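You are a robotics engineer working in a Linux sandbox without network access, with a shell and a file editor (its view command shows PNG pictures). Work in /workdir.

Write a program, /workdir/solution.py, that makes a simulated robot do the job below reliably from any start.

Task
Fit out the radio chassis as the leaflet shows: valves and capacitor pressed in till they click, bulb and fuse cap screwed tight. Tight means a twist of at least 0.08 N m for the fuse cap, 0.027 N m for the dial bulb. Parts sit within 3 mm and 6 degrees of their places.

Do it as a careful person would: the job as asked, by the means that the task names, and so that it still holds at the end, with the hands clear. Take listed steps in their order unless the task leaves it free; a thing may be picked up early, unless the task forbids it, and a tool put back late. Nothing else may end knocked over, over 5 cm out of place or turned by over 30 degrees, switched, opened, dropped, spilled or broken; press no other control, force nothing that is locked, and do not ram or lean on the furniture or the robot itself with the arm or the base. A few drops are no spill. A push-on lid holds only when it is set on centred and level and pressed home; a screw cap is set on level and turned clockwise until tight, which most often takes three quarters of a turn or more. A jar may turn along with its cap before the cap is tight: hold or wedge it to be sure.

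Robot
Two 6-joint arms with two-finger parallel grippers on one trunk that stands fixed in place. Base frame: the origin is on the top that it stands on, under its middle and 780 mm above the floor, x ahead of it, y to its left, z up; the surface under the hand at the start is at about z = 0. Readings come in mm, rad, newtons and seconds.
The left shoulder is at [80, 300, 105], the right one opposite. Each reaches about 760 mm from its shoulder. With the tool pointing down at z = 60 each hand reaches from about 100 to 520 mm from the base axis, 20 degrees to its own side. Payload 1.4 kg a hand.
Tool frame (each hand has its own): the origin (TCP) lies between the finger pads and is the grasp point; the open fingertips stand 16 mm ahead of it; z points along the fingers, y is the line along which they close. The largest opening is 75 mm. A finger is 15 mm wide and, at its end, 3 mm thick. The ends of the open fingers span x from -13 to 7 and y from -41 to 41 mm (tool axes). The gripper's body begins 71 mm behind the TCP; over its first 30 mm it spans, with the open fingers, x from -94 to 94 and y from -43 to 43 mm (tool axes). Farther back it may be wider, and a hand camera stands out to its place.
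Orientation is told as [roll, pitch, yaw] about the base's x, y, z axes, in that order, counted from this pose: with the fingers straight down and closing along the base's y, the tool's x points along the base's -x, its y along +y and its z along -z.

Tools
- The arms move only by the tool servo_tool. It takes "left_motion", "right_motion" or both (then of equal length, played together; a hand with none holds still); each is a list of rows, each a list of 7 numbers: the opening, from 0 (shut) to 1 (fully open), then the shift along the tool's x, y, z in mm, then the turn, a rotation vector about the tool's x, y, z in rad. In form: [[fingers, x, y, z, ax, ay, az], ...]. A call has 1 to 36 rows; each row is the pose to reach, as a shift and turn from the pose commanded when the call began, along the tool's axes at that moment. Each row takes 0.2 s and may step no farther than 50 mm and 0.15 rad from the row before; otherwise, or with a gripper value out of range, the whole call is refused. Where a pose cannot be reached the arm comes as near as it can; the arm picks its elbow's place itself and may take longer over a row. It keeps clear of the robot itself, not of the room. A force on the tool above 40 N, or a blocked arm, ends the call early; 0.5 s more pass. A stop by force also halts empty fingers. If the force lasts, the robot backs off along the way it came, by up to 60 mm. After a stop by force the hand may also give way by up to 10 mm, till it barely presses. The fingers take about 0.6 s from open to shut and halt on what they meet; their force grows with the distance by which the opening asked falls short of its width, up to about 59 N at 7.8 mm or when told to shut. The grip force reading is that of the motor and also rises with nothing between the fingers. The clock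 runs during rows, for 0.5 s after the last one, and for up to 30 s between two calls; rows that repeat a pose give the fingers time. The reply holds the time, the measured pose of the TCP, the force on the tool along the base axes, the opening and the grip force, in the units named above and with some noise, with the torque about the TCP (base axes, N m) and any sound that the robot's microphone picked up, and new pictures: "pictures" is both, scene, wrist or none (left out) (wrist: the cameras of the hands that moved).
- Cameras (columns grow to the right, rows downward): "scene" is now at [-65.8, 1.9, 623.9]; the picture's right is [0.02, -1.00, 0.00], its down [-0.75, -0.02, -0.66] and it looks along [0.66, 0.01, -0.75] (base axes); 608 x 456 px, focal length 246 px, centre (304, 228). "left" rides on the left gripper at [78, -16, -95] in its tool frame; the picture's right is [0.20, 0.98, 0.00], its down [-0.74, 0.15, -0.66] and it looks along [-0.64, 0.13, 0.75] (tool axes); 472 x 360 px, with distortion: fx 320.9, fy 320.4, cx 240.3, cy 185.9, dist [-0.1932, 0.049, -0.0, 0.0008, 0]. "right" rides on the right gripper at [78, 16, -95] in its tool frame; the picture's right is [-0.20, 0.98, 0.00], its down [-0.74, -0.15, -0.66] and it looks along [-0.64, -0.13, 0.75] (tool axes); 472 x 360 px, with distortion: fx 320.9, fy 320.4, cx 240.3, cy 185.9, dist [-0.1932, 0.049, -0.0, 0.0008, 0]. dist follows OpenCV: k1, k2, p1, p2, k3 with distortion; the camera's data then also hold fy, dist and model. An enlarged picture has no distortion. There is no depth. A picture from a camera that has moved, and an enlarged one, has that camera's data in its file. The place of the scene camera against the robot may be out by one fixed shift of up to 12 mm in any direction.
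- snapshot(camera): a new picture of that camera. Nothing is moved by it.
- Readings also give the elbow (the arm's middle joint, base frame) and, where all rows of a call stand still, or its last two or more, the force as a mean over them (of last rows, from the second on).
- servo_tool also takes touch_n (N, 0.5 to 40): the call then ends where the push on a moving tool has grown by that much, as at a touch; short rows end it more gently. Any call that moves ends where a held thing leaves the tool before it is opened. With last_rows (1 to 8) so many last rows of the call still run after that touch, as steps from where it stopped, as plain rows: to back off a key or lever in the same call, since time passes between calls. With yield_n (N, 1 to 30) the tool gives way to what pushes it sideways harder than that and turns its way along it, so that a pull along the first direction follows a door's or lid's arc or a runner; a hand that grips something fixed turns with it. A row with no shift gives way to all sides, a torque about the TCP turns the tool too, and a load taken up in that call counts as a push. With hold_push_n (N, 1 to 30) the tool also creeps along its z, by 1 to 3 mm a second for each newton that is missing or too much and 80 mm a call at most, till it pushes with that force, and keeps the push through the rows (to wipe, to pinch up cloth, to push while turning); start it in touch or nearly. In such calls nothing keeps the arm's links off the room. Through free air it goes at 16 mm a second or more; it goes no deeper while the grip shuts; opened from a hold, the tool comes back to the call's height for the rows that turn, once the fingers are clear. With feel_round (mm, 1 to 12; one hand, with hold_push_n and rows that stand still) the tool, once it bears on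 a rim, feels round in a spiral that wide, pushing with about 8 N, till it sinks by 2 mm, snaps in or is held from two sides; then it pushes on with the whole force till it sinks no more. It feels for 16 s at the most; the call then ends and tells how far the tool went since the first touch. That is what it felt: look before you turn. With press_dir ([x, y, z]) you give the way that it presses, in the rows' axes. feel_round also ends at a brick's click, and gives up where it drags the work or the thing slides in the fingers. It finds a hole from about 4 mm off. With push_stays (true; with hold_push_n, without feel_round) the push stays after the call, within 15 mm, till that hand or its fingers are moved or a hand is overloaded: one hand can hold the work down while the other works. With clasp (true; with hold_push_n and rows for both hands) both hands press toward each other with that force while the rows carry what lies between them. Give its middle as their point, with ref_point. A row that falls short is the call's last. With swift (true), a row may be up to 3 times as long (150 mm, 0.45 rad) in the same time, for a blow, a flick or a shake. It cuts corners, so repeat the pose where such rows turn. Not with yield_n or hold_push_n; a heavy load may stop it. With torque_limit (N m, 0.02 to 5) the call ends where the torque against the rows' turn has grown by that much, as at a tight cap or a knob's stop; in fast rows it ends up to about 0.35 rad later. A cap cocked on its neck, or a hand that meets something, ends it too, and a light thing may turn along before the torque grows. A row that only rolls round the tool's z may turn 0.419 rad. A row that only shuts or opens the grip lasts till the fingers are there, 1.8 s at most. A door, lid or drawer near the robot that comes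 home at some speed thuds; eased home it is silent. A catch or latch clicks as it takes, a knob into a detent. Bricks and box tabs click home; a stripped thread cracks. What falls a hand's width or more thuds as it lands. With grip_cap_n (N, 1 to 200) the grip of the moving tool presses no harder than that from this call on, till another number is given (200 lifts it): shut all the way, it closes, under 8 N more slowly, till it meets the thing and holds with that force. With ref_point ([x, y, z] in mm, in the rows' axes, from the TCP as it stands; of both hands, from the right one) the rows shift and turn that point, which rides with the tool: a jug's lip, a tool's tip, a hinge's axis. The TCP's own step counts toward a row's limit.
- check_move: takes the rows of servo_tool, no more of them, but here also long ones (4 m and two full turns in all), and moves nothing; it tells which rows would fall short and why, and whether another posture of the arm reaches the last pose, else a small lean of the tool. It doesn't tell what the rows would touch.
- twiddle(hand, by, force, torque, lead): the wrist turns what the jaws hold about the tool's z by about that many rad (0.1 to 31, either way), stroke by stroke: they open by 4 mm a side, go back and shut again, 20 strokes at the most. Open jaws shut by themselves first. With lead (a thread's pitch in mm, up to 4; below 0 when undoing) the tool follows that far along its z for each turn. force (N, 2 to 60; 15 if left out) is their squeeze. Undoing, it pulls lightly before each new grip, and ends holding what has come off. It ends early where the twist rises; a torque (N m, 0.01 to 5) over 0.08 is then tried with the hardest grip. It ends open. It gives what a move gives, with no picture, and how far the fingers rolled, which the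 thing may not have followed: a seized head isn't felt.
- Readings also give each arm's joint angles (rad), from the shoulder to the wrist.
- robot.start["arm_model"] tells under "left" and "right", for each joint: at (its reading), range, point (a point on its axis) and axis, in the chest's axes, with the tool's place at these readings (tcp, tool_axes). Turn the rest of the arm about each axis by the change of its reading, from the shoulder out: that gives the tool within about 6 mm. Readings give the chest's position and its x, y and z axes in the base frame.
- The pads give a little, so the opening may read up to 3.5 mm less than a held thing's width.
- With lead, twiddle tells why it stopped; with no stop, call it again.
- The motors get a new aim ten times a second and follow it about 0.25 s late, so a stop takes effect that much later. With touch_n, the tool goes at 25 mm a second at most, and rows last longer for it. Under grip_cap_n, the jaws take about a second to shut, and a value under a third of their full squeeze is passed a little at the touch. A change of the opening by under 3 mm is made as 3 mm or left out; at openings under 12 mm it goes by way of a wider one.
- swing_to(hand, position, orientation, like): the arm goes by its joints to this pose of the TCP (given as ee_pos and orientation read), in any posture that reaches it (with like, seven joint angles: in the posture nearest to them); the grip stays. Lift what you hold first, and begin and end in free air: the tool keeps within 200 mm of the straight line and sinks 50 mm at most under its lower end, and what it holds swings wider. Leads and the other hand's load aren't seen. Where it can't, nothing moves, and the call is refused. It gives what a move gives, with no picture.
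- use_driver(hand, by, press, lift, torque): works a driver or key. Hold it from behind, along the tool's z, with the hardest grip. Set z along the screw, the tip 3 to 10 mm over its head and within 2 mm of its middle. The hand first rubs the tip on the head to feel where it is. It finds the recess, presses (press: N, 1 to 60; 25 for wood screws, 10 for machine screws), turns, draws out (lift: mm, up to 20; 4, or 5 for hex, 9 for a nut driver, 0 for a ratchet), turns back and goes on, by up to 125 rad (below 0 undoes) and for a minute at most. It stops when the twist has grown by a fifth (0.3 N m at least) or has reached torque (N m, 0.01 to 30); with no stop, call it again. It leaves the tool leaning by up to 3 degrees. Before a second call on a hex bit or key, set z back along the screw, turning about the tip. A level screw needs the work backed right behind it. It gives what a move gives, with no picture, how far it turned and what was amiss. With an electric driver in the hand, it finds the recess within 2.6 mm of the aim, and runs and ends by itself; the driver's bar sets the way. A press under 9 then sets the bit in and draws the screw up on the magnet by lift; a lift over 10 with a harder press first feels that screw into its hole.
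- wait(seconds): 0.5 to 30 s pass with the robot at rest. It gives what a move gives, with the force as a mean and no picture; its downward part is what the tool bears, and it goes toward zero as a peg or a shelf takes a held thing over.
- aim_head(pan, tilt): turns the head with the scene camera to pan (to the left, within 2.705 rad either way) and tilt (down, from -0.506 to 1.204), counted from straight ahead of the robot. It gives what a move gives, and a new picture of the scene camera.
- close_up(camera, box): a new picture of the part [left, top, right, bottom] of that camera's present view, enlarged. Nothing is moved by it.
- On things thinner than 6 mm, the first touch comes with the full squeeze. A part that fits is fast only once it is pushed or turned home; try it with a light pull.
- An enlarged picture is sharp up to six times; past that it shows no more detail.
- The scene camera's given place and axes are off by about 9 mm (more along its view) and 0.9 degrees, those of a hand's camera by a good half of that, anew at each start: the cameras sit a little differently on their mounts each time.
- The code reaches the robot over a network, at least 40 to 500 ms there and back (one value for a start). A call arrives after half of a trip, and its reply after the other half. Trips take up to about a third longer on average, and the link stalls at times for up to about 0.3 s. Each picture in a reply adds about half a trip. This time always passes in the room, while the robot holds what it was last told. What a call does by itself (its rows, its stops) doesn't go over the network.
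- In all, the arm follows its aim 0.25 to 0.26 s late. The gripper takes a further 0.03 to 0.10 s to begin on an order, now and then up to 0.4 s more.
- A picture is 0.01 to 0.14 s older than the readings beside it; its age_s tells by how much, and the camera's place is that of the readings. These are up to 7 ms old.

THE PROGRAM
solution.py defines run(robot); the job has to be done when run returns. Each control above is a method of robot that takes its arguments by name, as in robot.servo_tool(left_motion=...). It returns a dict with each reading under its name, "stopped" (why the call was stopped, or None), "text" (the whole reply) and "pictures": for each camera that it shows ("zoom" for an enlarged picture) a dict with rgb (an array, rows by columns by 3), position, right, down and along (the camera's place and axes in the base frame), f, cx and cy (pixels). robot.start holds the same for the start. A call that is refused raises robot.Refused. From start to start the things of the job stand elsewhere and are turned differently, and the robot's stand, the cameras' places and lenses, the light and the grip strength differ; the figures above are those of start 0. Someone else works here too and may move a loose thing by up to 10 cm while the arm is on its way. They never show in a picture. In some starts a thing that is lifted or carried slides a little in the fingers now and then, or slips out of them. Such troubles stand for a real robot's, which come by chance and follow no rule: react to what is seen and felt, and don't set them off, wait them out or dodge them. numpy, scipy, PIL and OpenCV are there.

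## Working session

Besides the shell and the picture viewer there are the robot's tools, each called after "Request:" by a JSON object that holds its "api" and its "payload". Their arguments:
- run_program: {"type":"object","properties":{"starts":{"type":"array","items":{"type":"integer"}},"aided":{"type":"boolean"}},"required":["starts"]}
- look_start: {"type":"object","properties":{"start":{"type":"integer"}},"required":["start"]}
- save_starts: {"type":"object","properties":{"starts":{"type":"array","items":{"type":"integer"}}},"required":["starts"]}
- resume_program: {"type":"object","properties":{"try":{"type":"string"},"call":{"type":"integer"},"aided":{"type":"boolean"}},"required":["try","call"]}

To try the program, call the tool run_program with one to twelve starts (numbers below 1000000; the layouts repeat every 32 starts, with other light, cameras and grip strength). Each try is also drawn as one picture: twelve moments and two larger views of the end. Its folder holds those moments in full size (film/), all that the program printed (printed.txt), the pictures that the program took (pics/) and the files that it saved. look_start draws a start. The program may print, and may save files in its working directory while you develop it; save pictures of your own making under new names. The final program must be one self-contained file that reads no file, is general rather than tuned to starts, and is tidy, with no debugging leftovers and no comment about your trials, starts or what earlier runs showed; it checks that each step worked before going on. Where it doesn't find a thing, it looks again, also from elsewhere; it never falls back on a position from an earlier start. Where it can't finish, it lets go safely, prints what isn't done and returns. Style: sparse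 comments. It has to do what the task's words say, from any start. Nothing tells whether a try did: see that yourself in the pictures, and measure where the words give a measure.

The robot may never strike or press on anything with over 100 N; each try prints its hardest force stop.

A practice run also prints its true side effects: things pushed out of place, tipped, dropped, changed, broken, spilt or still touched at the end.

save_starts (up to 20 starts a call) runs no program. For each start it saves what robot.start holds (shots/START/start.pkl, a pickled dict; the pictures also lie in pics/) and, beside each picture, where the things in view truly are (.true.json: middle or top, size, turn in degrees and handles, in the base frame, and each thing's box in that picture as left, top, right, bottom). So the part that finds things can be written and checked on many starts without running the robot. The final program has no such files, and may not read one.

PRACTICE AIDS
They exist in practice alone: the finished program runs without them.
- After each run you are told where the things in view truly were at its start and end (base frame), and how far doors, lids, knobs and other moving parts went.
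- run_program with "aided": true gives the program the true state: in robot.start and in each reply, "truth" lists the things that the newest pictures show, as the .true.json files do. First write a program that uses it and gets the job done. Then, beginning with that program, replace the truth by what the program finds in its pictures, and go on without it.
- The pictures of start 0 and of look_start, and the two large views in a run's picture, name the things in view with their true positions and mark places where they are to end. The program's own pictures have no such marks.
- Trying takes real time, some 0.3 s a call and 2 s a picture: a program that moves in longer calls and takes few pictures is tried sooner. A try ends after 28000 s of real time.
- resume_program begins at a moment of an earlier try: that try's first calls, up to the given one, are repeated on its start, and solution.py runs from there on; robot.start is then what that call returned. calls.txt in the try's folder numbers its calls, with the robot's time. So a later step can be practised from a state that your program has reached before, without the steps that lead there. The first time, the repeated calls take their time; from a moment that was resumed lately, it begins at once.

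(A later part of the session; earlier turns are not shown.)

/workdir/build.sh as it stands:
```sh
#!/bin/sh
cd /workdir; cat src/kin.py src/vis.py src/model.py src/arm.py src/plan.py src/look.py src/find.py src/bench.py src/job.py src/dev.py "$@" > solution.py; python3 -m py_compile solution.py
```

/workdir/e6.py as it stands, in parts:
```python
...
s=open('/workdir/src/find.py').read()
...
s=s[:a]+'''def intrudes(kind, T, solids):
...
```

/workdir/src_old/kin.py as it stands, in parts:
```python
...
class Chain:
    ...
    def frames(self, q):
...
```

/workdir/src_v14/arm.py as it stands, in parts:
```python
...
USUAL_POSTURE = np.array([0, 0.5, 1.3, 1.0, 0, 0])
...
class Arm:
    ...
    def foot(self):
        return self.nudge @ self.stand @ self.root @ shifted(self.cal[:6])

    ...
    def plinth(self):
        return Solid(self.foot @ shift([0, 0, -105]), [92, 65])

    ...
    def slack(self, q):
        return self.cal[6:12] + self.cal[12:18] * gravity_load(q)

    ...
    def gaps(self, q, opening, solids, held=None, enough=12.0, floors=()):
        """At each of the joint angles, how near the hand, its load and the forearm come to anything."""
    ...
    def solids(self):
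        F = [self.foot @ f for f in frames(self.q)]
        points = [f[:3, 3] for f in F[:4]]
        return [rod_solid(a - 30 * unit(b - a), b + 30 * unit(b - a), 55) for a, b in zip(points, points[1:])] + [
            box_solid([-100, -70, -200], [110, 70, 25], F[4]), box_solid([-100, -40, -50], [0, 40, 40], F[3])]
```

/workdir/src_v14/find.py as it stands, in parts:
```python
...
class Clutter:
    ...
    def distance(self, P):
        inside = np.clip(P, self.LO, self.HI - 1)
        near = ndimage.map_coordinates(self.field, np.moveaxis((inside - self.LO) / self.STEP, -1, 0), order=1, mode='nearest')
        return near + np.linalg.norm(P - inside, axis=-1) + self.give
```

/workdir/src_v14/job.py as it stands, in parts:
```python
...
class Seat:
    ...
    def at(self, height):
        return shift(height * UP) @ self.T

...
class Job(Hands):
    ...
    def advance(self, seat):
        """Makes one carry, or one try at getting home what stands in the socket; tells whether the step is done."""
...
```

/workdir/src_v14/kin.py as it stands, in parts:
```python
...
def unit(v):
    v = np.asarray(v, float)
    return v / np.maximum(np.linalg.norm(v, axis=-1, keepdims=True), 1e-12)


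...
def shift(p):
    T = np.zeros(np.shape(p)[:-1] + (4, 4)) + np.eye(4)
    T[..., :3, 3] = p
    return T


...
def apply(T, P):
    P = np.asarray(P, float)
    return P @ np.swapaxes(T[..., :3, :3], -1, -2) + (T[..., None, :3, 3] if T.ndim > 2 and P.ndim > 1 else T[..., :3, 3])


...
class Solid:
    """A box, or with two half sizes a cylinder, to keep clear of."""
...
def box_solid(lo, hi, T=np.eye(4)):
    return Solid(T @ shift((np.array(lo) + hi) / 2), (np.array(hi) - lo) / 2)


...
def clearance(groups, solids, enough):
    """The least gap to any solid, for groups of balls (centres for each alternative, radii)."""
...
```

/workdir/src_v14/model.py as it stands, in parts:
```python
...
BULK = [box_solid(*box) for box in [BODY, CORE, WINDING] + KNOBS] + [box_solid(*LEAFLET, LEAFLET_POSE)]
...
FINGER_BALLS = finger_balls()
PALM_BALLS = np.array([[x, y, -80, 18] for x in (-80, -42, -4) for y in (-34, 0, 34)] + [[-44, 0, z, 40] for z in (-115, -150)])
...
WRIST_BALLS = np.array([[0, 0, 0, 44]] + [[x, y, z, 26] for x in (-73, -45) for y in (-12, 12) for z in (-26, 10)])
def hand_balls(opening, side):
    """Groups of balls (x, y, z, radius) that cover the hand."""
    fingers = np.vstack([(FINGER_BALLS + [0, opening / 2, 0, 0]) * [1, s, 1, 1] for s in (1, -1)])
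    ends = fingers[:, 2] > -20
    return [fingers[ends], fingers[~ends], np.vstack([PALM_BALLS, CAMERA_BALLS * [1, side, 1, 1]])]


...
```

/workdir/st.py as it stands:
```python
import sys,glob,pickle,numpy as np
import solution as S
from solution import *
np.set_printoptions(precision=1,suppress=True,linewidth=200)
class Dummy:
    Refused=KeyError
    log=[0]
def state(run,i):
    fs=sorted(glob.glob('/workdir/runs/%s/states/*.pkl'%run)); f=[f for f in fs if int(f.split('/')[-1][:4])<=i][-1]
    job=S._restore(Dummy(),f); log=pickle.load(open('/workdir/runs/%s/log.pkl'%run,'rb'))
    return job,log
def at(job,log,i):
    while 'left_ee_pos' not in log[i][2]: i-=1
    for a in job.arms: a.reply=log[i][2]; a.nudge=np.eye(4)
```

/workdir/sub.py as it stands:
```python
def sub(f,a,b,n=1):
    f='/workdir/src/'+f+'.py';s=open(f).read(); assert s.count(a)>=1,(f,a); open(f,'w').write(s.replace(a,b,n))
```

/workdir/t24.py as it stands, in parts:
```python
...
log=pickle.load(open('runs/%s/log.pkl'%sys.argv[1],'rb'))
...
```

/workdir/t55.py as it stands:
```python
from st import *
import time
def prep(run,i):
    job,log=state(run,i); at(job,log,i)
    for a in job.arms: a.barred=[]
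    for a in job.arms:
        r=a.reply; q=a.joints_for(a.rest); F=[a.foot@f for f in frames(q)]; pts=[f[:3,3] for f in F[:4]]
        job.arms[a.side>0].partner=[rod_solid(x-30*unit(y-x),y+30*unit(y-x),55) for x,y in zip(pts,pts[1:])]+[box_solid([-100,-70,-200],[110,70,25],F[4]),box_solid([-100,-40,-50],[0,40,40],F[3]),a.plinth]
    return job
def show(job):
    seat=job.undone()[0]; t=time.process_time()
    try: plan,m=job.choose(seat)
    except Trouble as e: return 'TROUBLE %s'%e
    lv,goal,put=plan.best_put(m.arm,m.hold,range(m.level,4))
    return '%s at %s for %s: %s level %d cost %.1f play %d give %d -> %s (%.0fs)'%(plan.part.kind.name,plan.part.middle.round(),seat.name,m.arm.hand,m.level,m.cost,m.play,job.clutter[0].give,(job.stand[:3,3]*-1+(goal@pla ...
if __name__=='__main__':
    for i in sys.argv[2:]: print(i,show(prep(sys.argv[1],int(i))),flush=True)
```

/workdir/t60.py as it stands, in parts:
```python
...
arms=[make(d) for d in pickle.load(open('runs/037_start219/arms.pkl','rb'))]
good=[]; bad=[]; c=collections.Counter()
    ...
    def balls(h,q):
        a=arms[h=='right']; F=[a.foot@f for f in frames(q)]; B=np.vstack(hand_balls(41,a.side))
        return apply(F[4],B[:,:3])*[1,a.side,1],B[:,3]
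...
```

```bash
cd /workdir && cat > t61.py <<'EOF'
from t60 import *
def feats(S):
    out=[]
    for hand in ('left','right'):
        a=arms[hand=='right']; idx=[i for i,s in enumerate(S) if s[0]==hand]; q=np.array([S[i][2] for i in idx])
        F=[a.foot@f for f in frames(q)]; B=np.vstack(hand_balls(41,a.side))
        P=apply(F[4],B[:,:3])*[1,a.side,1]; W=apply(F[3],WRIST_BALLS[:,:3])*[1,a.side,1]
        out.append((np.concatenate([P,W],1),np.r_[B[:,3],WRIST_BALLS[:,3]],np.stack([f[:,:3,3]*[1,a.side,1] for f in F],1),q))
    return np.vstack([o[0] for o in out]).astype(np.float32),out[0][1],np.vstack([o[2] for o in out]),np.vstack([o[3] for o in out])
good.sort(key=lambda s:s[0]); bad.sort(key=lambda s:s[0])
G,R,GF,Gq=feats(good); B,_,BF,Bq=feats(bad)
gk=np.array([s[1] for s in good]); bk=np.array([s[1] for s in bad]); other=np.array(['other' in s[3] for s in bad])
def box(P,c,h):
    d=np.abs(P-np.float32(c))-np.float32(h); return np.linalg.norm(np.maximum(d,0),axis=-1)+np.minimum(d.max(-1),0)
def cyl(P,c,r,top):
    d=np.stack([np.hypot(P[...,0]-c[0],P[...,1]-c[1])-r,P[...,2]-top],-1); return np.linalg.norm(np.maximum(d,0),axis=-1)+np.minimum(d.max(-1),0)
def upper(P,F,lo=-100):
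    sh,el=F[:,None,0],F[:,None,1]; v=P-sh; u=unit(el-sh); al=np.clip((v*u).sum(-1,keepdims=True),lo,264); return np.linalg.norm(v-al*u,axis=-1)
nf=len(FINGER_BALLS)*2; palm=slice(nf,nf+len(PALM_BALLS)+3)
if __name__=='__main__':
    print(arms[0].foot[:3,3],arms[1].foot[:3,3],G.shape,B.shape)
    pc=lambda v:np.percentile(v,[0,1,5,25,50,75,95,99,100]).round()
    for name,f in [('upper',lambda P,F:(upper(P,F)-R)[:,palm].min(1)),('upper0',lambda P,F:(upper(P,F,0)-R)[:,palm].min(1)),('plate',lambda P,F:(box(P,[60,300,0],[36,100,20])-R).min(1)),('col',lambda P,F:(cyl(P,[60,300],0,130)-R).min(1)),
        ('oplate',lambda P,F:(box(P,[60,-300,0],[36,100,20])-R).min(1)),('ocol',lambda P,F:(cyl(P,[60,-300],0,130)-R).min(1)),('neck',lambda P,F:(cyl(P,[0,0],0,600)-R).min(1))]:
        g,b=f(G,GF),f(B,BF)
        print(name,'good',pc(g))
        for k in range(3): print('   bad',k,pc(b[(bk==k)&~other]), 'other', pc(b[(bk==k)&other]) if ((bk==k)&other).any() else '')
EOF
./py t61.py; cat src/kin.py | sed -n 1,200p | grep -n "class Solid" -A45
```

```text
[ 60.  300.  105.2] [  60.  -300.   105.2] (15712, 287, 3) (820, 287, 3)
upper good [  7.  25.  37.  63.  89. 195. 282. 298. 303.]
   bad 0 [  4.  15.  20.  28.  37.  59.  72.  87. 104.] other 
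   bad 1 [186. 188. 214. 262. 287. 297. 300. 302. 302.] other [136. 139. 185. 242. 268. 290. 301. 302. 302.]
   bad 2 [ 25.  26.  29.  93. 171. 215. 250. 257. 257.] other [200. 200. 201. 216. 235. 256. 271. 272. 272.]
upper0 good [ 20.  31.  43.  71.  95. 196. 282. 298. 303.]
   bad 0 [ 15.  17.  20.  30.  44.  61.  75.  90. 104.] other 
   bad 1 [186. 188. 214. 262. 287. 297. 300. 302. 302.] other [136. 139. 185. 242. 268. 290. 301. 302. 302.]
   bad 2 [ 25.  26.  29.  95. 171. 215. 250. 257. 257.] other [200. 200. 201. 216. 235. 256. 271. 272. 272.]
plate good [ -4.  26.  41.  70.  96. 165. 367. 417. 510.]
   bad 0 [ 11.  17.  22.  51.  74.  90. 112. 126. 147.] other 
   bad 1 [226. 232. 244. 274. 299. 316. 365. 372. 373.] other [272. 305. 331. 379. 412. 453. 492. 510. 518.]
   bad 2 [ 26.  29.  50.  93. 151. 202. 249. 283. 316.] other [325. 327. 332. 350. 366. 386. 390. 390. 390.]
col good [ 28.  42.  57.  83. 109. 224. 446. 487. 541.]
   bad 0 [ 22.  26.  30.  42.  56.  67.  89. 104. 112.] other 
   bad 1 [327. 328. 338. 362. 385. 407. 447. 464. 465.] other [346. 351. 385. 433. 462. 491. 526. 534. 540.]
   bad 2 [ 28.  30.  38. 126. 204. 246. 294. 317. 337.] other [344. 348. 362. 395. 399. 409. 428. 429. 430.]
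oplate good [ -6.  32.  55. 185. 307. 442. 561. 599. 624.]
   bad 0 [237. 265. 298. 372. 453. 514. 562. 591. 606.] other 
   bad 1 [15. 15. 17. 23. 27. 33. 39. 42. 43.] other [ 12.  33.  52. 103. 188. 250. 286. 304. 329.]
   bad 2 [ 72.  83. 108. 168. 212. 248. 321. 340. 344.] other [183. 183. 184. 189. 201. 218. 224. 225. 225.]
ocol good [ 31.  62.  80. 238. 380. 529. 649. 691. 718.]
   bad 0 [299. 336. 364. 445. 533. 600. 654. 689. 702.] other 
   bad 1 [ 42.  46.  55.  70.  81.  87.  96. 103. 105.] other [ 38.  40.  50.  64. 124. 169. 209. 224. 237.]
   bad 2 [114. 137. 153. 218. 251. 308. 393. 402. 404.] other [155. 155. 155. 156. 164. 168. 180. 184. 185.]
neck good [-34.   3.  31.  89. 164. 277. 373. 401. 418.]
   bad 0 [  0.  38.  88. 191. 260. 322. 366. 398. 409.] other 
   bad 1 [ 58.  64.  77.  97. 120. 169. 200. 203. 204.] other [ 48.  50.  76. 104. 141. 183. 229. 250. 258.]
   bad 2 [-34. -34. -29. -17.  -6.  20. 108. 131. 147.] other [ 63.  63.  63.  68.  71.  75.  98. 107. 109.]
128:class Solid:
129-    """A box, or with two half sizes a cylinder, to keep clear of."""
130-
131-    def __init__(self, T, half):
132-        self.back, self.half = inv(T).astype(np.float32), np.array(half, np.float32)
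133-
134-    def distance(self, P):
135-        x, y, z = self.back[:3, :3] @ P.reshape(-1, 3).T + self.back[:3, 3:]
136-        sides = [np.sqrt(x * x + y * y)] if len(self.half) == 2 else [np.abs(x), np.abs(y)]
137-        d = np.array(sides + [np.abs(z)]) - self.half[:, None]
138-        return (np.sqrt((np.maximum(d, 0) ** 2).sum(0)) + np.minimum(d.max(0), 0)).reshape(P.shape[:-1])
139-
140-
141-def box_solid(lo, hi, T=np.eye(4)):
142-    return Solid(T @ shift((np.array(lo) + hi) / 2), (np.array(hi) - lo) / 2)
143-
144-
145-def rod_solid(a, b, radius):
146-    return Solid(shift((a + b) / 2) @ turn_to(UP, b - a + 1e-6), [radius, np.linalg.norm(b - a) / 2])
147-
148-
149-def clearance(groups, solids, enough):
150-    """The least gap to any solid, for groups of balls (centres for each alternative, radii)."""
151-    gap = np.full(len(groups[0][0]), float(enough))
152-    for P, radii in groups:
153-        P = P.astype(np.float32)
154-        middle = P.mean(1)
155-        size = (np.linalg.norm(P[0] - middle[0], axis=1) + radii).max()
156-        for solid in solids:
157-            near = (solid.distance(middle) - size < gap) & (gap > -8)
158-            if near.any():
159-                gap[near] = np.minimum(gap[near], (solid.distance(P[near]) - radii).min(1))
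160-    return gap
161-
```

```bash
cd /workdir && cat > t62.py <<'EOF'
from t61 import *
import itertools
n=np.array([s[5] for s in bad]); short=np.array([s[4] for s in bad])
print([(k,np.bincount(n[bk==k],minlength=34).tolist()) for k in range(3)])
late=n>=22
pc=lambda v:np.percentile(v,[0,1,5,25,50,75,95,99,100]).round()
print('short',pc(short[late]))
def model(P,F,hx,hy,hz,m,rc,top,ru,lo,feet=(300,-300)):
    d=[(upper(P,F,lo)-R)[:,palm].min(1)-ru]
    for y in feet:
        d.append((box(P,[60,y,0],[hx,hy,hz])-R).min(1)-m); d.append((cyl(P,[60,y],rc,top)-R).min(1))
    return np.array(d)
nh=nf+len(PALM_BALLS)+3
sel=late&(bk<2)
Bs,BFs=B[sel],BF[sel]
# unexplained cases under a plain model
d=model(Bs,BFs,36,100,20,40,70,100,55,-100)
print('unflagged',(d.min(0)>0).sum(),'of',sel.sum(), 'by',np.bincount(d.argmin(0)))
for i in np.flatnonzero(d.min(0)>0)[:40]:
    j=np.flatnonzero(sel)[i]; print(bad[j][0],bk[j],Bq[j],d[:,i].round(),BF[j,4].round(),bad[j][3][-22:],short[j],n[j])
g=model(G,GF,36,100,20,40,70,100,55,-100); print('good flagged',(g<0).sum(1),len(G))
EOF
./py t62.py
```

```text
[(0, [0, 0, 0, 0, 0, 0, 0, 0, 0, 0, 0, 0, 0, 0, 0, 0, 0, 2, 4, 12, 25, 39, 56, 80, 24, 33, 44, 32, 24, 30, 41, 27, 31, 11]), (1, [0, 0, 0, 0, 0, 0, 0, 1, 9, 20, 35, 40, 10, 7, 3, 3, 6, 2, 6, 2, 9, 4, 8, 4, 4, 5, 4, 5, 6, 9, 12, 6, 5, 6]), (2, [0, 0, 0, 0, 0, 0, 0, 0, 0, 1, 0, 3, 3, 1, 4, 0, 2, 1, 2, 8, 1, 4, 7, 3, 2, 5, 5, 2, 2, 4, 4, 1, 4, 5])]
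short [ 3.  3.  3.  5.  7.  8. 13. 16. 18.]
unflagged 128 of 507 by [339  63  31  40  34]
left 0 [-1.57 -0.37  2.37  1.48 -0.27  1.34] [ 15.  30.   9. 273. 306.] [145. 210.  97.]  meet the robot's body 3.0 22
left 0 [-0.56 -0.36  2.38  1.4  -0.31 -1.65] [ 16.   8.  11. 284. 342.] [158. 249.  62.]  meet the robot's body 7.0 27
left 0 [ 0.18 -0.47  2.29  1.45 -0.16 -1.12] [ 19.  35.   4. 381. 431.] [161. 306.  98.]  meet the robot's body 11.0 22
left 0 [ 0.53 -0.83  2.49  1.29  0.07 -1.52] [  1.  45.  10. 427. 478.] [190. 311.  88.]  meet the robot's body 14.0 23
left 0 [ 0.81 -0.56  2.39  1.33  0.02  0.72] [  5.   8.   2. 512. 573.] [108. 387.  84.]  meet the robot's body 12.0 23
left 0 [-1.64 -0.7   2.42  1.32 -0.37  0.56] [  5.  27.  17. 305. 353.] [135. 207. 107.]  meet the robot's body 7.0 27
left 0 [-0.48 -0.48  2.55  1.16 -0.37  0.9 ] [  2.  34.   8. 384. 436.] [189. 337.  61.]  meet the robot's body 4.0 33
left 0 [ 1.48 -0.79  2.33  1.46  0.06 -1.05] [ 13.  40.   8. 511. 564.] [116. 382. 120.]  meet the robot's body 13.0 23
left 0 [ 1.04 -0.77  2.53  1.13  0.44 -0.6 ] [  2.  51.  13. 433. 484.] [194. 346.  91.]  meet the robot's body 6.0 27
left 0 [-1.04 -0.61  2.47  1.21 -0.28  1.76] [  7.  44.  14. 316. 358.] [209. 220.  88.]  meet the robot's body 7.0 26
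left 0 [-1.4  -0.83  2.53  1.19 -0.39  0.84] [  0.  31.  15. 315. 366.] [169. 218.  94.]  meet the robot's body 7.0 25
left 0 [-0.02 -0.6   2.49  1.25  0.54 -1.8 ] [  2.  56.  14. 333. 399.] [191. 176. 109.]  meet the robot's body 5.0 23
left 0 [ 1.47 -0.62  2.41  1.43  0.42 -0.7 ] [  5.  43.  18. 500. 547.] [160. 359. 113.]  meet the robot's body 4.0 24
left 0 [-0.22 -0.76  2.43  1.26  0.2   1.2 ] [  9.  42.  15. 385. 441.] [184. 280.  90.]  meet the robot's body 5.0 23
left 0 [-0.62 -0.6   2.38  1.38  0.01  1.02] [  7.  26.   2. 366. 417.] [159. 274.  90.]  meet the robot's body 16.0 22
left 0 [-1.76 -0.23  2.36  0.89 -0.85 -0.72] [ 30.   7.  42. 197. 243.] [128.  93.  73.]  meet the robot's body 7.0 28
left 0 [ 0.92 -0.61  2.34  1.36  0.09 -0.68] [ 15.  33.   9. 445. 494.] [153. 352. 103.]  meet the robot's body 5.0 22
left 0 [-1.24 -0.67  2.56  1.11 -0.16  1.15] [  1.   2.  11. 289. 341.] [162. 206.  59.]  meet the robot's body 7.0 31
left 0 [-0.4  -0.74  2.4   1.37  0.45  1.31] [  6.  23.  10. 363. 415.] [146. 227.  96.]  meet the robot's body 6.0 24
left 0 [-1.37 -0.7   2.4   1.44 -0.22  0.92] [  3.  32.   4. 327. 363.] [143. 243. 106.]  meet the robot's body 14.0 22
left 0 [-0.78 -0.24  2.26  1.48 -0.12  0.67] [ 17.  35.   3. 327. 370.] [156. 270. 101.]  meet the robot's body 7.0 23
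left 0 [ 1.84 -0.1   2.48  1.33  0.84 -0.47] [ 17.   2.  30. 547. 609.] [170. 414. 109.]  meet the robot's body 8.0 25
left 0 [-1.2  -0.66  2.4   1.32  0.23  1.2 ] [  8.   7.   8. 299. 347.] [103. 196.  85.]  meet the robot's body 11.0 23
left 0 [-0.57 -0.79  2.38  1.42 -0.28  1.6 ] [ 11.  76.  29. 397. 448.] [201. 315. 127.]  meet the robot's body 3.0 25
left 0 [ 0.56 -0.34  2.49  1.31  0.47 -1.03] [  5.  28.   7. 404. 475.] [188. 253.  81.]  meet the robot's body 5.0 23
left 0 [-0.   -0.82  2.53  1.18  0.33  1.65] [  1.  52.  16. 400. 461.] [202. 288.  74.]  meet the robot's body 5.0 28
left 0 [ 0.62 -0.65  2.43  1.29 -0.22  1.77] [  9.  29.  19. 502. 560.] [126. 444.  99.]  meet the robot's body 5.0 26
left 0 [-1.55 -0.66  2.44  1.23 -0.18  0.76] [  8.   6.  13. 286. 337.] [121. 192.  87.]  meet the robot's body 7.0 27
left 0 [ 0.01 -0.76  2.37  1.39 -0.01 -1.1 ] [ 11.  38.   9. 357. 400.] [160. 263. 106.]  meet the robot's body 12.0 23
left 0 [ 0.3  -0.57  2.43  1.38  0.11 -1.73] [  4.  41.   5. 415. 468.] [187. 275.  82.]  meet the robot's body 14.0 23
left 0 [-1.64 -0.53  2.63  0.91 -0.54  1.36] [ 10.   1.  34. 256. 304.] [172. 147.  68.]  meet the robot's body 6.0 29
left 0 [ 0.43 -0.56  2.39  1.34  0.21 -0.48] [  5.  27.   1. 406. 451.] [160. 286.  92.]  meet the robot's body 14.0 23
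left 0 [-1.2  -0.71  2.39  1.29  0.06  0.96] [ 12.  16.  13. 305. 354.] [126. 203.  94.]  meet the robot's body 8.0 30
left 0 [-0.8  -0.66  2.41  1.27  0.19  0.87] [  8.   9.   7. 332. 386.] [138. 222.  82.]  meet the robot's body 6.0 27
left 0 [ 1.09 -0.81  2.44  1.32 -0.05 -1.52] [ 12.  25.  19. 510. 568.] [148. 391.  95.]  meet the robot's body 4.0 23
left 0 [ 0.88 -0.13  2.23  1.5   0.19 -0.3 ] [ 12.  32.   1. 488. 540.] [150. 340. 103.]  meet the robot's body 5.0 23
left 0 [ 0.17 -0.7   2.42  1.31 -0.08  1.04] [  8.  24.  12. 446. 505.] [154. 368.  92.]  meet the robot's body 8.0 26
left 0 [-0.29 -0.49  2.32  1.47  0.35  1.46] [ 16.  28.   7. 374. 430.] [155. 254.  92.]  meet the robot's body 6.0 22
left 0 [ 0.19 -0.58  2.43  1.34  0.41 -0.58] [  4.  31.  15. 375. 428.] [156. 229. 101.]  meet the robot's body 7.0 23
left 0 [ 0.52 -0.79  2.38  1.43  0.25 -0.89] [  9.  52.  16. 396. 437.] [165. 275. 119.]  meet the robot's body 5.0 25
good flagged [2793  727  331  321  112] 15712
```

```bash
cd /workdir && cat > t63.py <<'EOF'
from t61 import *
from scipy.optimize import minimize
n=np.array([s[5] for s in bad]); short=np.array([s[4] for s in bad])
rng=np.random.default_rng(0)
# thin the hand model for speed
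keep=np.r_[np.arange(0,nf,3),np.arange(nf,G.shape[1])]; isf=(keep<nf); isp=(keep>=nf)&(keep<nf+len(PALM_BALLS)+3)
def prep(P,F):
    P=P[:,keep]; return P,upper(P,F,0)-R[keep],np.linalg.norm(P-F[:,None,0],axis=-1)-R[keep]
Rk=R[keep]
near=lambda P,F:np.minimum(np.minimum(cyl(P,[60,300],130,160).min(1),cyl(P,[60,-300],130,160).min(1)),np.minimum(cyl(P,[0,0],150,600).min(1),upper(P,F)[:,palm].min(1)-110))<10
gs=near(G,GF); gs&=rng.random(len(G))<0.6
bs=~other|(n>=22)&(cyl(B,[60,-300],130,160).min(1)<0)
g,b=prep(G[gs],GF[gs]),prep(B[bs],BF[bs]); print(gs.sum(),bs.sum())
names='hx hy hz m rc top ru rs fing nx ny nm'.split()
x0=np.array([36,100,20,30,65,110,40,70,0,50,50,10.])
def parts(x,S):
    hx,hy,hz,m,rc,top,ru,rs,fing,nx,ny,nm=x; P,U,Sh=S; Q=P.copy(); Q[...,1]=np.abs(Q[...,1]); r=Rk+fing*isf
    return np.array([(box(Q,[60,300,0],[hx,hy,hz])-r).min(1)-m,(cyl(Q,[60,300],rc,top)-r).min(1),U[:,isp].min(1)-ru,(Sh-fing*isf)[:,isp|isf].min(1)-rs,(box(P,[0,0,0],[nx,ny,600])-r).min(1)-nm])
def loss(x):
    dg,db=parts(x,g).min(0),parts(x,b).min(0)+0.5*short[bs]
    return np.log1p(np.exp(np.clip(-dg/4,-30,6))).sum()*0.25+np.log1p(np.exp(np.clip(db/4,-30,6))).sum()
r=minimize(loss,x0,method='Powell',options=dict(maxfev=700,xtol=0.5,ftol=1e-3)); x=r.x
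print(loss(x0),r.fun,dict(zip(names,x.round())))
dg,db=parts(x,g),parts(x,b)
pc=lambda v:np.percentile(v,[0,1,5,25,50,75,95,99,100]).round()
for k in range(5): print(k,(db.argmin(0)==k).sum(),'bad',pc(db.min(0)[db.argmin(0)==k]) if (db.argmin(0)==k).any() else '','good',pc(dg[k]))
EOF
time timeout 550 ./py t63.py
```

```text
9250 655
3633.3076184323168 830.6158874477885 {'hx': np.float64(11.0), 'hy': np.float64(77.0), 'hz': np.float64(33.0), 'm': np.float64(27.0), 'rc': np.float64(44.0), 'top': np.float64(142.0), 'ru': np.float64(32.0), 'rs': np.float64(41.0), 'fing': np.float64(21.0), 'nx': np.float64(-17.0), 'ny': np.float64(-3.0), 'nm': np.float64(15.0)}
0 128 bad [-26. -22. -18. -11.  -6.  -0.   6.  10.  11.] good [-21.  -5.   8.  33.  54.  77. 135. 168. 249.]
1 117 bad [-21. -20. -16. -12.  -8.  -2.   6.  12.  14.] good [-18.  -4.   5.  25.  43.  75. 158. 190. 214.]
2 94 bad [-18. -16. -15. -12.  -9.  -6.  -1.   1.   4.] good [-13.  -1.  10.  38.  61. 159. 249. 265. 270.]
3 261 bad [-28. -22. -17. -11.  -8.  -3.   3.   6.  11.] good [-22.  -6.   2.  22.  45. 158. 385. 436. 491.]
4 55 bad [-32. -32. -29. -17. -12.   3.  18.  33.  34.] good [-31.   5.  30.  86. 159. 271. 363. 388. 405.]
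real	3m6.445s
user	2m56.490s
sys	0m8.073s
```

```bash
cd /workdir && cat > ed7.py <<'EOF'
from sub import sub
sub('arm', """        return Solid(self.foot @ shift([0, 0, -105]), [92, 65])
""", """        ground = self.foot @ shift([0, 0, -105])
        return [box_solid([-38, -104, 0], [38, 104, 55], ground), Solid(ground, [44, 146])]
""")
sub('arm', """        # the robot keeps clear of itself by its readings
        read = self.stand @ self.root @ frames(q - self.slack(USUAL_POSTURE))[4]
        guarded = groups + [(apply(read, balls[:, :3]), balls[:, 3] + 8) for balls in hand]
        own = np.minimum(own, clearance(guarded, [self.plinth] + self.partner, enough))
""", """        # the robot keeps clear of itself by its readings, with a wide berth for the fingers
        read = self.stand @ self.root @ frames(q - self.slack(USUAL_POSTURE))[4]
        guarded = [(apply(read, balls[:, :3]), balls[:, 3] + berth) for balls, berth in zip(hand, (27, 27, 8))]
        own = np.minimum(own, clearance([(P, radii + 8) for P, radii in groups] + guarded, self.plinth + self.partner, enough))
""")
sub('bench', "arm.solids() + [arm.plinth]", "arm.solids() + arm.plinth")
sub('bench', "solids = BULK + [self.neck] + [arm.plinth for arm in self.arms]", "solids = BULK + [self.neck] + [arm.surround for arm in self.arms]")
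sub('plan', "[arm.plinth.distance(P) - 25 for arm in self.arms]", "[arm.surround.distance(P) - 25 for arm in self.arms]")
sub('arm', """    @property
    def held(self):""", """    @property
    def surround(self):
        return Solid(self.foot @ shift([0, 0, -105]), [92, 65])

    @property
    def held(self):""")
EOF
./py ed7.py && ./build.sh && sed -i 's/F\[3\]),a.plinth\]/F[3])]+a.plinth/' t55.py && grep -n plinth t55.py src/*.py && time ./py t55.py 036_start219 794; grep -n "does not get there" -B6 runs/036_start211/notes.txt | cut -c1-250
```

```text
t55.py:8:        job.arms[a.side>0].partner=[rod_solid(x-30*unit(y-x),y+30*unit(y-x),55) for x,y in zip(pts,pts[1:])]+[box_solid([-100,-70,-200],[110,70,25],F[4]),box_solid([-100,-40,-50],[0,40,40],F[3])]+a.plinth
src/arm.py:92:    def plinth(self):
src/arm.py:288:        own = np.minimum(own, clearance([(P, radii + 8) for P, radii in groups] + guarded, self.plinth + self.partner, enough))
src/bench.py:73:            self.arms[arm.side > 0].partner = arm.solids() + arm.plinth
794 screening can at [-196.  394.   35.] for right: left level 1 cost 3.7 play 10 give 0 -> [159.  49.  35.] (1s)
250-540 inspect capacitor capacitor 0.85 217 [ 0.07  0.22 -0.09] 0.01
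251-540 inspect red valve red valve 0.85 148 [ 0.09  0.   -0.14] 0.0
252-540 inspect small valve left 0.82 233 [-0.11  0.37  0.53] 0.0
253-540 move small valve right level 1 cost 6.8 tilt -48 for middle
254-543 flip -15.38
255-543 confirm small valve 0.67 232 moved [-1.18 -0.76  0.21] 0.57
256:544 TROUBLE the right arm does not get there
real	0m2.756s
user	0m2.207s
sys	0m0.305s
```

```bash
cd /workdir && cat t24.py; cat > t64.py <<'EOF'
from t55 import *
job=prep('036_start211',540); _,log=state('036_start211',540)
for i in range(540,546): print(i,log[i][0],{k:np.round(v,2).tolist() for k,v in log[i][2].items() if k in('right_ee_pos','right_joint angles')}, [l for l in log[i][2].get('text','').splitlines() if 'reach' in l])
at(job,log,543); a=job.arms[1]
for i in (542,543):
    at(job,log,i)
    if 'right_ee_pos' not in log[i][2]: continue
    q=a.motors; F=[a.root@f for f in frames(q)]; print(q,[f[:3,3] for f in F],F[4][:3,:3])
    for b in hand_balls(a.opening,-1):
        P=apply(F[4],b[:,:3]); k=np.argmin(np.hypot(P[:,0],P[:,1])-b[:,3]); print('neck',P[k],b[k,3], 'low',(P[:,2]-b[:,3]).min())
    print(a.gaps(a.q[None],a.opening,[]),a.opening)
print(show(prep('036_start211',540)))
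EOF
./py t64.py
```

```text
import sys,pickle,numpy as np
log=pickle.load(open('runs/%s/log.pkl'%sys.argv[1],'rb'))
for i in range(int(sys.argv[2]),min(len(log),int(sys.argv[3])+1)):
    name,kw,r,_=log[i]
    if name!='servo_tool': continue
    h='left' if 'left_motion' in kw else 'right'
    print(i,h[0],len(kw[h+'_motion']),r[h+'_ee_pos'],np.round(r[h+'_joint angles'],2).tolist(),r[h+'_opening'],r[h+'_contact_force'],(r['stopped'] or '')[:60], [l[l.index('can:')+4:][:150] for l in r['text'].splitlines() if 'out of reach' in l])
540 close_up {} []
541 servo_tool {'right_ee_pos': [346.6, -97.9, 177.9], 'right_joint angles': [0.63, -0.21, 0.0, 1.94, 0.66, 1.68, 0.32]} []
542 servo_tool {'right_ee_pos': [155.2, 62.0, 63.9], 'right_joint angles': [1.35, -0.05, 0.0, 2.29, 0.14, 1.78, 0.53]} []
543 close_up {} []
544 servo_tool {'right_ee_pos': [164.4, 80.3, 34.4], 'right_joint angles': [1.33, 0.07, 0.0, 2.3, -0.0, 1.77, 0.52]} ["right hand out of reach, approached as far as the arm can: row 5 (row 5: the arm would meet the robot's body; short by 6.0 mm and 0.0 rad)"]
545 servo_tool {'right_ee_pos': [381.1, -135.4, 200.4], 'right_joint angles': [0.49, -0.21, 0.0, 1.88, 0.66, 1.67, 0.28]} []
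[ 1.3 -0.1  2.3  0.1  0.2  0.5] [array([  64.5, -280.4,  105.2]), array([  61.3, -294.7,  368.8]), array([112. , -70.4, 265.1]), array([123.2, -20.6, 211.4]), array([155.2,  62. ,  63.9])] [[-0.6 -0.7  0.4]
 [-0.4  0.7  0.6]
 [-0.7  0.2 -0.7]]
neck [124.8  65.   78.1] 2.1399999999999997 low 42.65972074976686
neck [101.6  49.9 108.6] 4.0 low 69.30657026362516
neck [ 52.6 -28.3  86. ] 25 low 61.0274985354698
[12.] 32.0
small valve at [-207.  184.   12.] for middle: right level 1 cost 6.8 play 10 give 0 -> [136.  22.  31.] (3s)
```

```bash
cd /workdir && cat > t65.py <<'EOF'
from t61 import *
from scipy.optimize import minimize
n=np.array([s[5] for s in bad]); short=np.array([s[4] for s in bad])
r=R+21*(np.arange(len(R))<nf)
far=lambda P:np.minimum(cyl(P*[1,-1,1],[60,300],110,160).min(1),cyl(P,[60,300],110,160).min(1))>10
bs=~other&far(B)&(cyl(B,[0,0],150,600).min(1)<0); gs=cyl(G,[0,0],150,600).min(1)<0
print(bs.sum(),gs.sum())
for lo,hi in [(0,30),(30,60),(60,90),(90,120),(120,160),(160,220),(220,400)]:
    P=G[gs]; dz=np.maximum(np.maximum(lo-P[...,2],P[...,2]-hi),0); d=np.where(dz<r,np.hypot(P[...,0],P[...,1])-np.sqrt(np.maximum(r*r-dz*dz,0)),999).min(1)
    print(lo,hi,'good nearest',np.sort(d)[[0,2,5,10,20]].round())
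for P,s,q in zip(B[bs],short[bs],Bq[bs]):
    d=np.hypot(P[:,0],P[:,1])-r; k=d.argmin(); print(round(d[k]),P[k].round(),k-nf,s,q)
EOF
./py t65.py
```

```text
58 6316
0 30 good nearest [49. 52. 53. 56. 59.]
30 60 good nearest [20. 23. 27. 34. 40.]
60 90 good nearest [ 8. 12. 15. 19. 21.]
90 120 good nearest [-5.  0.  3.  6.  9.]
120 160 good nearest [-14. -10. -10.  -8.  -3.]
160 220 good nearest [-31. -20. -19. -18. -15.]
220 400 good nearest [-34. -32. -23. -20. -19.]
0 [ -5.  26. 206.] 16 7.0 [-1.76 -0.23  2.36  0.89 -0.85 -0.72]
38 [  3.  64. 151.] 15 9.0 [-1.76 -0.15  2.59  0.96 -0.87  0.82]
-16 [  7.   5. 161.] -65 13.0 [-1.81 -0.07  1.97  1.29 -0.41  1.26]
-15 [  6.  29. 232.] 14 6.0 [-1.77 -0.02  2.1   0.8  -0.84  0.92]
-12 [ -1.  14. 299.] 17 11.0 [-1.82 -0.19  2.06  1.33 -0.58 -0.21]
16 [ 34. -49. 221.] 14 4.0 [-1.64  0.22  1.9   0.57 -0.54 -0.21]
-20 [ -7.  23. 274.] 14 10.0 [-1.81  0.03  1.86  1.18 -1.02  1.14]
-24 [  1.  -1. 183.] 13 17.0 [-1.55 -0.45  2.32  0.45 -0.67 -1.37]
3 [ 15. -24. 159.] -11 6.0 [-1.71  0.33  1.5   1.34 -0.4   1.05]
-17 [ -3. -27. 335.] 14 10.0 [-1.76  0.21  1.43  1.36 -0.38  0.94]
-19 [ 16. -19. 206.] 14 5.0 [-1.71  0.21  1.94  0.87 -0.59  1.5 ]
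-17 [ 27.  -3. 218.] 14 5.0 [-1.68  0.22  1.88  1.26 -0.66  0.5 ]
-6 [ 12. -36. 229.] 14 4.0 [-1.71  0.11  2.06  0.16 -0.95 -0.11]
-16 [ 10.   1. 234.] 18 6.0 [-1.78 -0.15  2.16  1.11 -0.41  0.98]
-5 [ 18. -10. 173.] 15 7.0 [-1.67  0.11  2.18  1.37 -0.35  1.52]
-17 [  9.  -0. 333.] 17 10.0 [-1.78 -0.21  2.11  0.75 -0.55  0.32]
-13 [  2.   1. 216.] 12 19.0 [-1.77 -0.36  2.22  0.38 -1.12 -1.21]
0 [ 23. -10. 135.] -11 7.0 [-1.64 -0.06  2.08  0.87 -0.29  0.27]
-17 [  8. -25. 204.] 14 4.0 [-1.73  0.37  1.75  1.38 -0.75  1.8 ]
2 [ 24. -13. 122.] 13 4.0 [-1.43  0.19  1.84  0.86 -0.44 -0.97]
-23 [ -0.  -3. 232.] 19 6.0 [-1.73  0.01  2.2   0.72 -0.61  1.74]
-14 [ -9.   7. 272.] 18 16.0 [-1.84 -0.26  2.21  0.83 -0.98 -0.6 ]
-15 [-10.   5. 450.] 16 16.0 [-1.77 -0.22  1.61  1.03 -0.85 -1.24]
-12 [ 11.  -9. 164.] 20 5.0 [-1.69  0.05  2.44  0.08 -0.84  1.76]
-19 [ -5.  -5. 204.] 20 6.0 [-1.74  0.08  2.02  1.23 -0.51  1.42]
-12 [ -5.  14. 245.] 15 7.0 [-1.75 -0.12  2.16  1.35 -1.1  -1.22]
109 [104.  85. 273.] 18 9.0 [ 1.31 -0.56  2.31  1.22  0.62  0.21]
19 [ 24.  38. 160.] 18 4.0 [ 1.66 -0.21  2.69  0.26  0.63 -1.76]
-18 [  7.  -1. 269.] 15 10.0 [ 1.78 -0.14  2.19  0.99  0.37 -1.22]
30 [ 53. -16.  75.] -55 7.0 [ 1.59  0.61  1.52  1.27  0.27 -0.32]
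-10 [  3.  16. 249.] 16 6.0 [ 1.81 -0.22  2.17  1.14  0.37 -0.84]
-30 [  7.  12. 281.] 14 14.0 [ 1.75  0.03  1.84  1.11  0.51 -0.52]
-12 [ 11.  -7. 162.] -65 3.0 [ 1.51 -0.16  2.15  0.55 -0.13 -1.21]
4 [ 28.   6. 123.] -65 4.0 [ 1.56  0.03  1.99  1.17  0.17 -0.26]
-8 [ 15.  -9. 155.] -65 8.0 [ 1.49 -0.26  2.33  0.38 -0.08 -0.85]
6 [ 50.  -3. 240.] 14 8.0 [ 1.6  -0.04  2.16  0.24  0.72  0.83]
-8 [ -6.   5. 238.] 12 7.0 [ 1.82 -0.4   2.18  0.68  1.16  1.75]
-21 [  1.  -5. 217.] 17 8.0 [ 1.72 -0.05  2.37  0.57  0.99 -1.5 ]
81 [ 99.  41. 183.] 17 5.0 [ 1.38 -0.16  2.5   0.95  0.37 -1.64]
-15 [ -6.   9. 245.] 21 6.0 [ 1.75 -0.02  2.12  1.1   0.95 -1.39]
-3 [ 40.  12. 152.] 14 4.0 [ 1.64  0.12  2.54 -0.73  0.66  0.89]
-7 [  5. -37. 276.] 14 10.0 [ 1.73  0.22  1.64  1.13  0.35 -1.06]
-31 [ -8.  -1. 270.] 10 16.0 [ 1.83  0.02  1.87  0.87  0.66 -1.49]
-15 [-10.   1. 209.] 13 15.0 [1.55 0.21 1.45 1.41 0.54 1.13]
-34 [ 10.  -1. 224.] 14 9.0 [ 1.74  0.26  1.82  1.42  0.89 -1.66]
34 [ 36.  48. 259.] 17 8.0 [ 1.62 -0.34  2.34  1.15  0.35  0.04]
9 [ 17.  30. 173.] 15 6.0 [ 1.77 -0.08  2.45  0.99  0.72 -1.22]
-4 [  9.  21. 263.] 15 7.0 [ 1.79 -0.2   2.2   1.23  0.64  0.09]
-19 [ 22.  12. 218.] 14 9.0 [ 1.7   0.11  2.01  1.01  0.42 -1.68]
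10 [ 35.   0. 103.] -65 4.0 [ 1.54 -0.11  2.28  0.35  0.06 -1.57]
4 [ 28.  -8. 106.] -65 12.0 [ 1.57  0.38  1.67  1.47  0.22 -0.5 ]
30 [55.  1. 58.] -65 6.0 [ 1.51  0.15  2.14  1.    0.2  -0.01]
-19 [  6.   4. 358.] 21 5.0 [ 1.71 -0.12  1.88  0.93  0.91  1.49]
-8 [ 17.   2. 150.] -65 5.0 [ 1.62 -0.02  1.94  1.09  0.29 -0.61]
-34 [ -9.  -4. 277.] 14 6.0 [ 1.79  0.2   1.67  1.44  1.01 -1.49]
21 [  7. -46.  83.] -65 10.0 [ 1.77  0.49  1.57  1.09  0.56 -1.4 ]
-18 [ -8.   0. 244.] 17 5.0 [ 1.75 -0.09  2.17  1.16  0.85 -0.34]
-11 [ 12.   7. 159.] 13 12.0 [ 1.5  -0.21  2.17  0.19  0.26  0.57]
```

```bash
cd /workdir && cat > ed7.py <<'EOF'
from sub import sub
sub('bench', "arm.solids() + arm.plinth", "arm.solids() + arm.plinth + [Solid(self.stand, [42, 60])]")
EOF
./py ed7.py && ./build.sh && sed -i 's/+a.plinth$/+a.plinth+[Solid(job.stand,[42,60])]/' t55.py && ./py t55.py 036_start211 540; ./py t55.py 035_start219 562 580 595; ./py t55.py 036_start219 794; ls runs | tail -30; ls runs/036_start219/states | wc -l
```

```text
540 small valve at [-207.  184.   12.] for middle: left level 2 cost 9.0 play 10 give 0 -> [168. -77.  11.] (3s)
562 small valve at [-167.  374.    9.] for middle: left level 1 cost 9.6 play 10 give 0 -> [255. -50.  31.] (3s)
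580 small valve at [-238.  166.   11.] for middle: right level 1 cost 4.7 play 10 give 0 -> [ 127. -116.   31.] (1s)
595 TROUBLE the small valve cannot be got at
794 screening can at [-196.  394.   35.] for right: left level 1 cost 3.7 play 10 give 0 -> [159.  49.  35.] (1s)
031_start205
031_start62
031_start94
032_start208
032_start209
032_start210
032_start211
032_start212
032_start213
032_start214
032_start215
033_start216
033_start217
033_start218
033_start219
033_start220
033_start221
033_start222
033_start223
034_start219
035_start218
035_start219
035_start221
036_start211
036_start212
036_start216
036_start218
036_start219
036_start221
037_start219
43
```

```bash
cd /workdir && cat > ed7.py <<'EOF'
from sub import sub
sub('job', "            self.clutter[0].give = give\n", "            for thing in self.clutter + self.arms:\n                thing.give = give\n")
sub('arm', "self.barred, self.partner = [], []", "self.barred, self.partner, self.give = [], [], 0")
sub('arm', "balls[:, 3] + berth) for", "balls[:, 3] + berth - self.give) for")
sub('arm', "[(P, radii + 8) for P, radii in groups]", "[(P, radii + 8 - self.give / 2) for P, radii in groups]")
EOF
./py ed7.py && ./build.sh && sed -i 's/for a in job.arms: a.barred=\[\]/for a in job.arms: a.barred=[]; a.give=0/' t55.py && ./py t55.py 035_start219 595; grep -n "give" src/*.py | grep -v "given\|gives" | head -20; cat src/dev.py | head -120
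```

```text
595 small valve at [-272.  -98.   31.] for middle: right level 0 cost 0.9 play 5 give 12 -> [357. -70.  88.] (2s)
src/arm.py:8:# shift and turn of the foot, joint offsets, give per N m, shift and turn of the camera
src/arm.py:63:        self.barred, self.partner, self.give = [], [], 0
src/arm.py:287:        guarded = [(apply(read, balls[:, :3]), balls[:, 3] + berth - self.give) for balls, berth in zip(hand, (27, 27, 8))]
src/arm.py:288:        own = np.minimum(own, clearance([(P, radii + 8 - self.give / 2) for P, radii in groups] + guarded, self.plinth + self.partner, enough))
src/find.py:309:        self.give = 0.0
src/find.py:314:        return near + np.linalg.norm(P - inside, axis=-1) + self.give
src/job.py:334:        for give, play in ((0, 10), (0, 7), (6, 7), (12, 5)):
src/job.py:336:                thing.give = give


import resource as _rs, pickle as _pk, time as _tm, os as _os, traceback as _tb
class Spy:
    """development only: logs every call"""
    def __init__(self, robot):
        self._r = robot; self.Refused = robot.Refused; self.start = robot.start
        self.log = [('start', {}, self._slim(robot.start), '')]; self.note = ''; self.extra = []
    def _slim(self, r):
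        d = {k: v for k, v in r.items() if k != 'pictures'}
        d['pictures'] = {c: {k: v for k, v in p.items() if k != 'rgb'} for c, p in (r.get('pictures') or {}).items()}
        return d
    def __getattr__(self, name):
        f = getattr(self._r, name)
        def g(**kw):
            r = f(**kw)
            self.log.append((name, kw, self._slim(r), self.note))
            return r
        return g
    def save(self):
        _pk.dump(self.log, open('log.pkl', 'wb')); _pk.dump(self.extra, open('extra.pkl', 'wb'))
TRUE_NAMES = {'dial bulb': BULB, 'fuse cartridge': FUSE, 'blue capacitor': CAPACITOR, **{k.name: k for k in KINDS}}
def _note(self, *words, arm=None, draw=None, keep=None):
    np.set_printoptions(precision=2, suppress=True, linewidth=250)
    n = len(self.robot.log) - 1; text = ' '.join(str(round(w, 2) if isinstance(w, float) else w) for w in words)
    if arm: text += ' | F %s M %s o %.1f g %.0f %s %s' % (arm.reading('contact_force'), arm.reading('torque'), arm.opening, arm.reading('gripper_force'), (arm.reply['stopped'] or '').split('; the commanded')[0][:120], ' '.join(l for l in arm.reply['text'].splitlines() if l.startswith('heard')))
    open('notes.txt', 'a').write('%d %s\n' % (n, text))
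    if keep is not None: self.robot.extra.append((n, words[0], keep))
    if draw:
        v, kind, T = draw; im = np.clip(v.rgb, 0, 255).astype(np.uint8).copy(); P, _ = kind.contour(apply(inv(T), v.T[:3, 3]), 2)
        self.robot.extra.append((n, words[0], dict(view=v.T, kind=kind.name, T=T, tool=getattr(v, 'tool', None), parts=[(p.kind.name, p.T) for p in self.parts])))
        for u in v.project(apply(T, P)): cv2.circle(im, tuple(np.round(u).astype(int).tolist()), 0, (0, 255, 0), -1)
        cv2.imwrite('d%04d_%s.jpg' % (n, words[0].replace(' ', '_')), im[..., ::-1])
Bench.note = _note
def _true(self, seat):
    """truth of the part at this seat, from the newest reply that lists it (aided runs only)"""
    if not hasattr(self, '_cy') and self.robot.start.get('truth'): self._cy = [o['centre'][1] for o in self.robot.start['truth'] if o['name'] == 'radio chassis'][0]
    for l in self.robot.log[::-1][:2]:
        t = l[2].get('truth')
        if t:
            if not hasattr(self, '_cy'): self._cy = [o['centre'][1] for o in self.robot.start['truth'] if o['name'] == 'radio chassis'][0]
            if not l[2].get('pictures'): continue
            c = seat.T[:3, 3] + [390.3, self._cy, seat.kind.length / 2]
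            return 'true ' + ' '.join('%s %s %s' % ((np.array(o['centre']) - c).round(1), o['yaw'], o.get('tilt')) for o in t if TRUE_NAMES.get(o['name']) is seat.kind and np.hypot(*(o['centre'] - c)[:2]) < 30)
    return ''
Bench.true = _true
_advance = Job.advance
def _limited(self, seat):
    seat.n = getattr(seat, 'n', 0) + 1; seat.n0 = getattr(seat, 'n0', len(self.robot.log))
    if len(self.robot.log) - seat.n0 > int(open('/workdir/tmp/calls').read()): raise _Enough('calls')
    if _tm.time() - Job.t0 > float(open('/workdir/tmp/limit').read()): raise _Enough('time')
    self.true(seat); _save(self, 'advance'); self.robot.save()
    return _advance(self, seat)
class _Enough(Exception): pass
Job.advance = _limited
def _save(job, tag):
    parts = job.parts + [a.load for a in job.arms if a.load and a.load not in job.parts]
    st = dict(parts=[dict(vars(p), kind=p.kind.name) for p in parts], clutter=[vars(c) for c in job.clutter], cy=getattr(job, '_cy', None),
              job={k: v for k, v in vars(job).items() if k not in ('robot', 'arms', 'parts', 'lost', 'clutter', 'seats', 'setbacks')},
              arms=[dict({k: v for k, v in vars(a).items() if k not in ('robot', 'partner')}, load=parts.index(a.load) if a.load else None, reply=job.robot._slim(a.reply)) for a in job.arms])
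    st['job']['head'] = dict(job.head, rgb=np.zeros(job.head['rgb'].shape[:2] + (0,)))
    for c in st['clutter']: c['field'] = c['field'].astype(np.float16).astype(np.float32)
    import gzip; _os.makedirs('states', exist_ok=True)
    _pk.dump(st, gzip.open('states/%04d_%s.pkl' % (len(job.robot.log) - 1, tag), 'wb', 1))
def _restore(robot, path):
    import gzip; st = _pk.load(gzip.open(path, 'rb')); job = Job.__new__(Job); vars(job).update(st['job']); job.robot = robot; job.lost = []
    job.seats = [Seat(*step) for step in STEPS]; job.setbacks = (Trouble, robot.Refused, np.linalg.LinAlgError)
    def make(cls, d): o = cls.__new__(cls); vars(o).update(d); return o
    job.parts = [make(Part, {'home': bool(d['socket']), 'ends_known': not TRUE_NAMES[d['kind']].spot, **d, 'kind': TRUE_NAMES[d['kind']]}) for d in st['parts']]
    job.clutter = [make(Clutter, d) for d in st['clutter']]
    job.arms = [make(Arm, dict({'barred': [], 'partner': [], 'clicked': False, 'fumbles': 0, **d}, robot=robot, load=None if d['load'] is None else job.parts[d['load']])) for d in st['arms']]
    return job
_insert = Job.insert
def _saving_insert(self, arm, seat):
    _save(self, 'insert'); return _insert(self, arm, seat)
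Job.insert = _saving_insert
EXPERIMENT = None
def run(robot):
    robot = Spy(robot); t0 = _tm.time(); resume = open('/workdir/tmp/resume').read().split(); Job.t0 = t0
    try:
        if resume:
            job = _restore(robot, '/workdir/runs/' + resume[0])
            if EXPERIMENT: return EXPERIMENT(job, *resume[1:])
        else:
            job = Job(robot); job.set_up()
        start = _os.getcwd().split('start')[-1].split('_')[0]; plan = dict(l.split(':') for l in open('/workdir/tmp/steps').read().split())
        if start in plan: job.seats = [job.seats[int(k)] for k in plan[start].split(',')]
        try: job.fit_out()
        except (Trouble, _Enough) as e: job.note('FAILED', e); print('FAILED', e)
        job.stand_down()
        job.note('END', 't %.0f real %.0f cpu %.0f' % (max(a.reply['time_s'] for a in job.arms), _tm.time() - t0, _tm.process_time()), 'MB', _rs.getrusage(0).ru_maxrss // 1024)
        for seat in job.undone(): print('not done', seat.kind.name, seat.name)
    except SystemExit: pass
    except Exception: open('notes.txt', 'a').write(_tb.format_exc()); print(_tb.format_exc()[-600:])
    finally: robot.save()
```

```bash
cd /workdir && cat > t66.py <<'EOF'
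from t55 import *
t0=time.time(); out=[]
for run in sys.argv[1:]:
    idx=sorted(int(f.split('/')[-1][:4]) for f in glob.glob('runs/%s/states/*advance.pkl'%run)); costs=[]
    for i in idx:
        try: s=show(prep(run,i))
        except Exception as e: s='EXC %r'%e
        if 'give 0' not in s or 'play 10' not in s: print(run,i,s,flush=True)
    print(run,len(idx),'done %.0f'%(time.time()-t0),flush=True)
EOF
(timeout 400 ./py t66.py 036_start219 036_start211 036_start212 036_start216 031_start62 > tmp/r1.txt 2>&1 &) ; timeout 400 ./py t66.py 036_start218 036_start221 031_start94 031_start205 $(ls runs | grep ^031 | head -3) > tmp/r2.txt 2>&1; sleep 5; cat tmp/r1.txt tmp/r2.txt
```

```text
036_start219 32 done 45
036_start211 27 done 77
036_start212 30 done 117
036_start216 479 capacitor at [-308.   51.   17.] for capacitor: left level 2 cost 9.3 play 7 give 6 -> [195. -23.  15.] (3s)
036_start216 28 done 153
031_start62 27 done 184
036_start218 31 done 35
036_start221 27 done 61
031_start94 27 done 90
031_start205 27 done 122
031_start200 25 done 150
031_start201 27 done 177
031_start202 26 done 206
```

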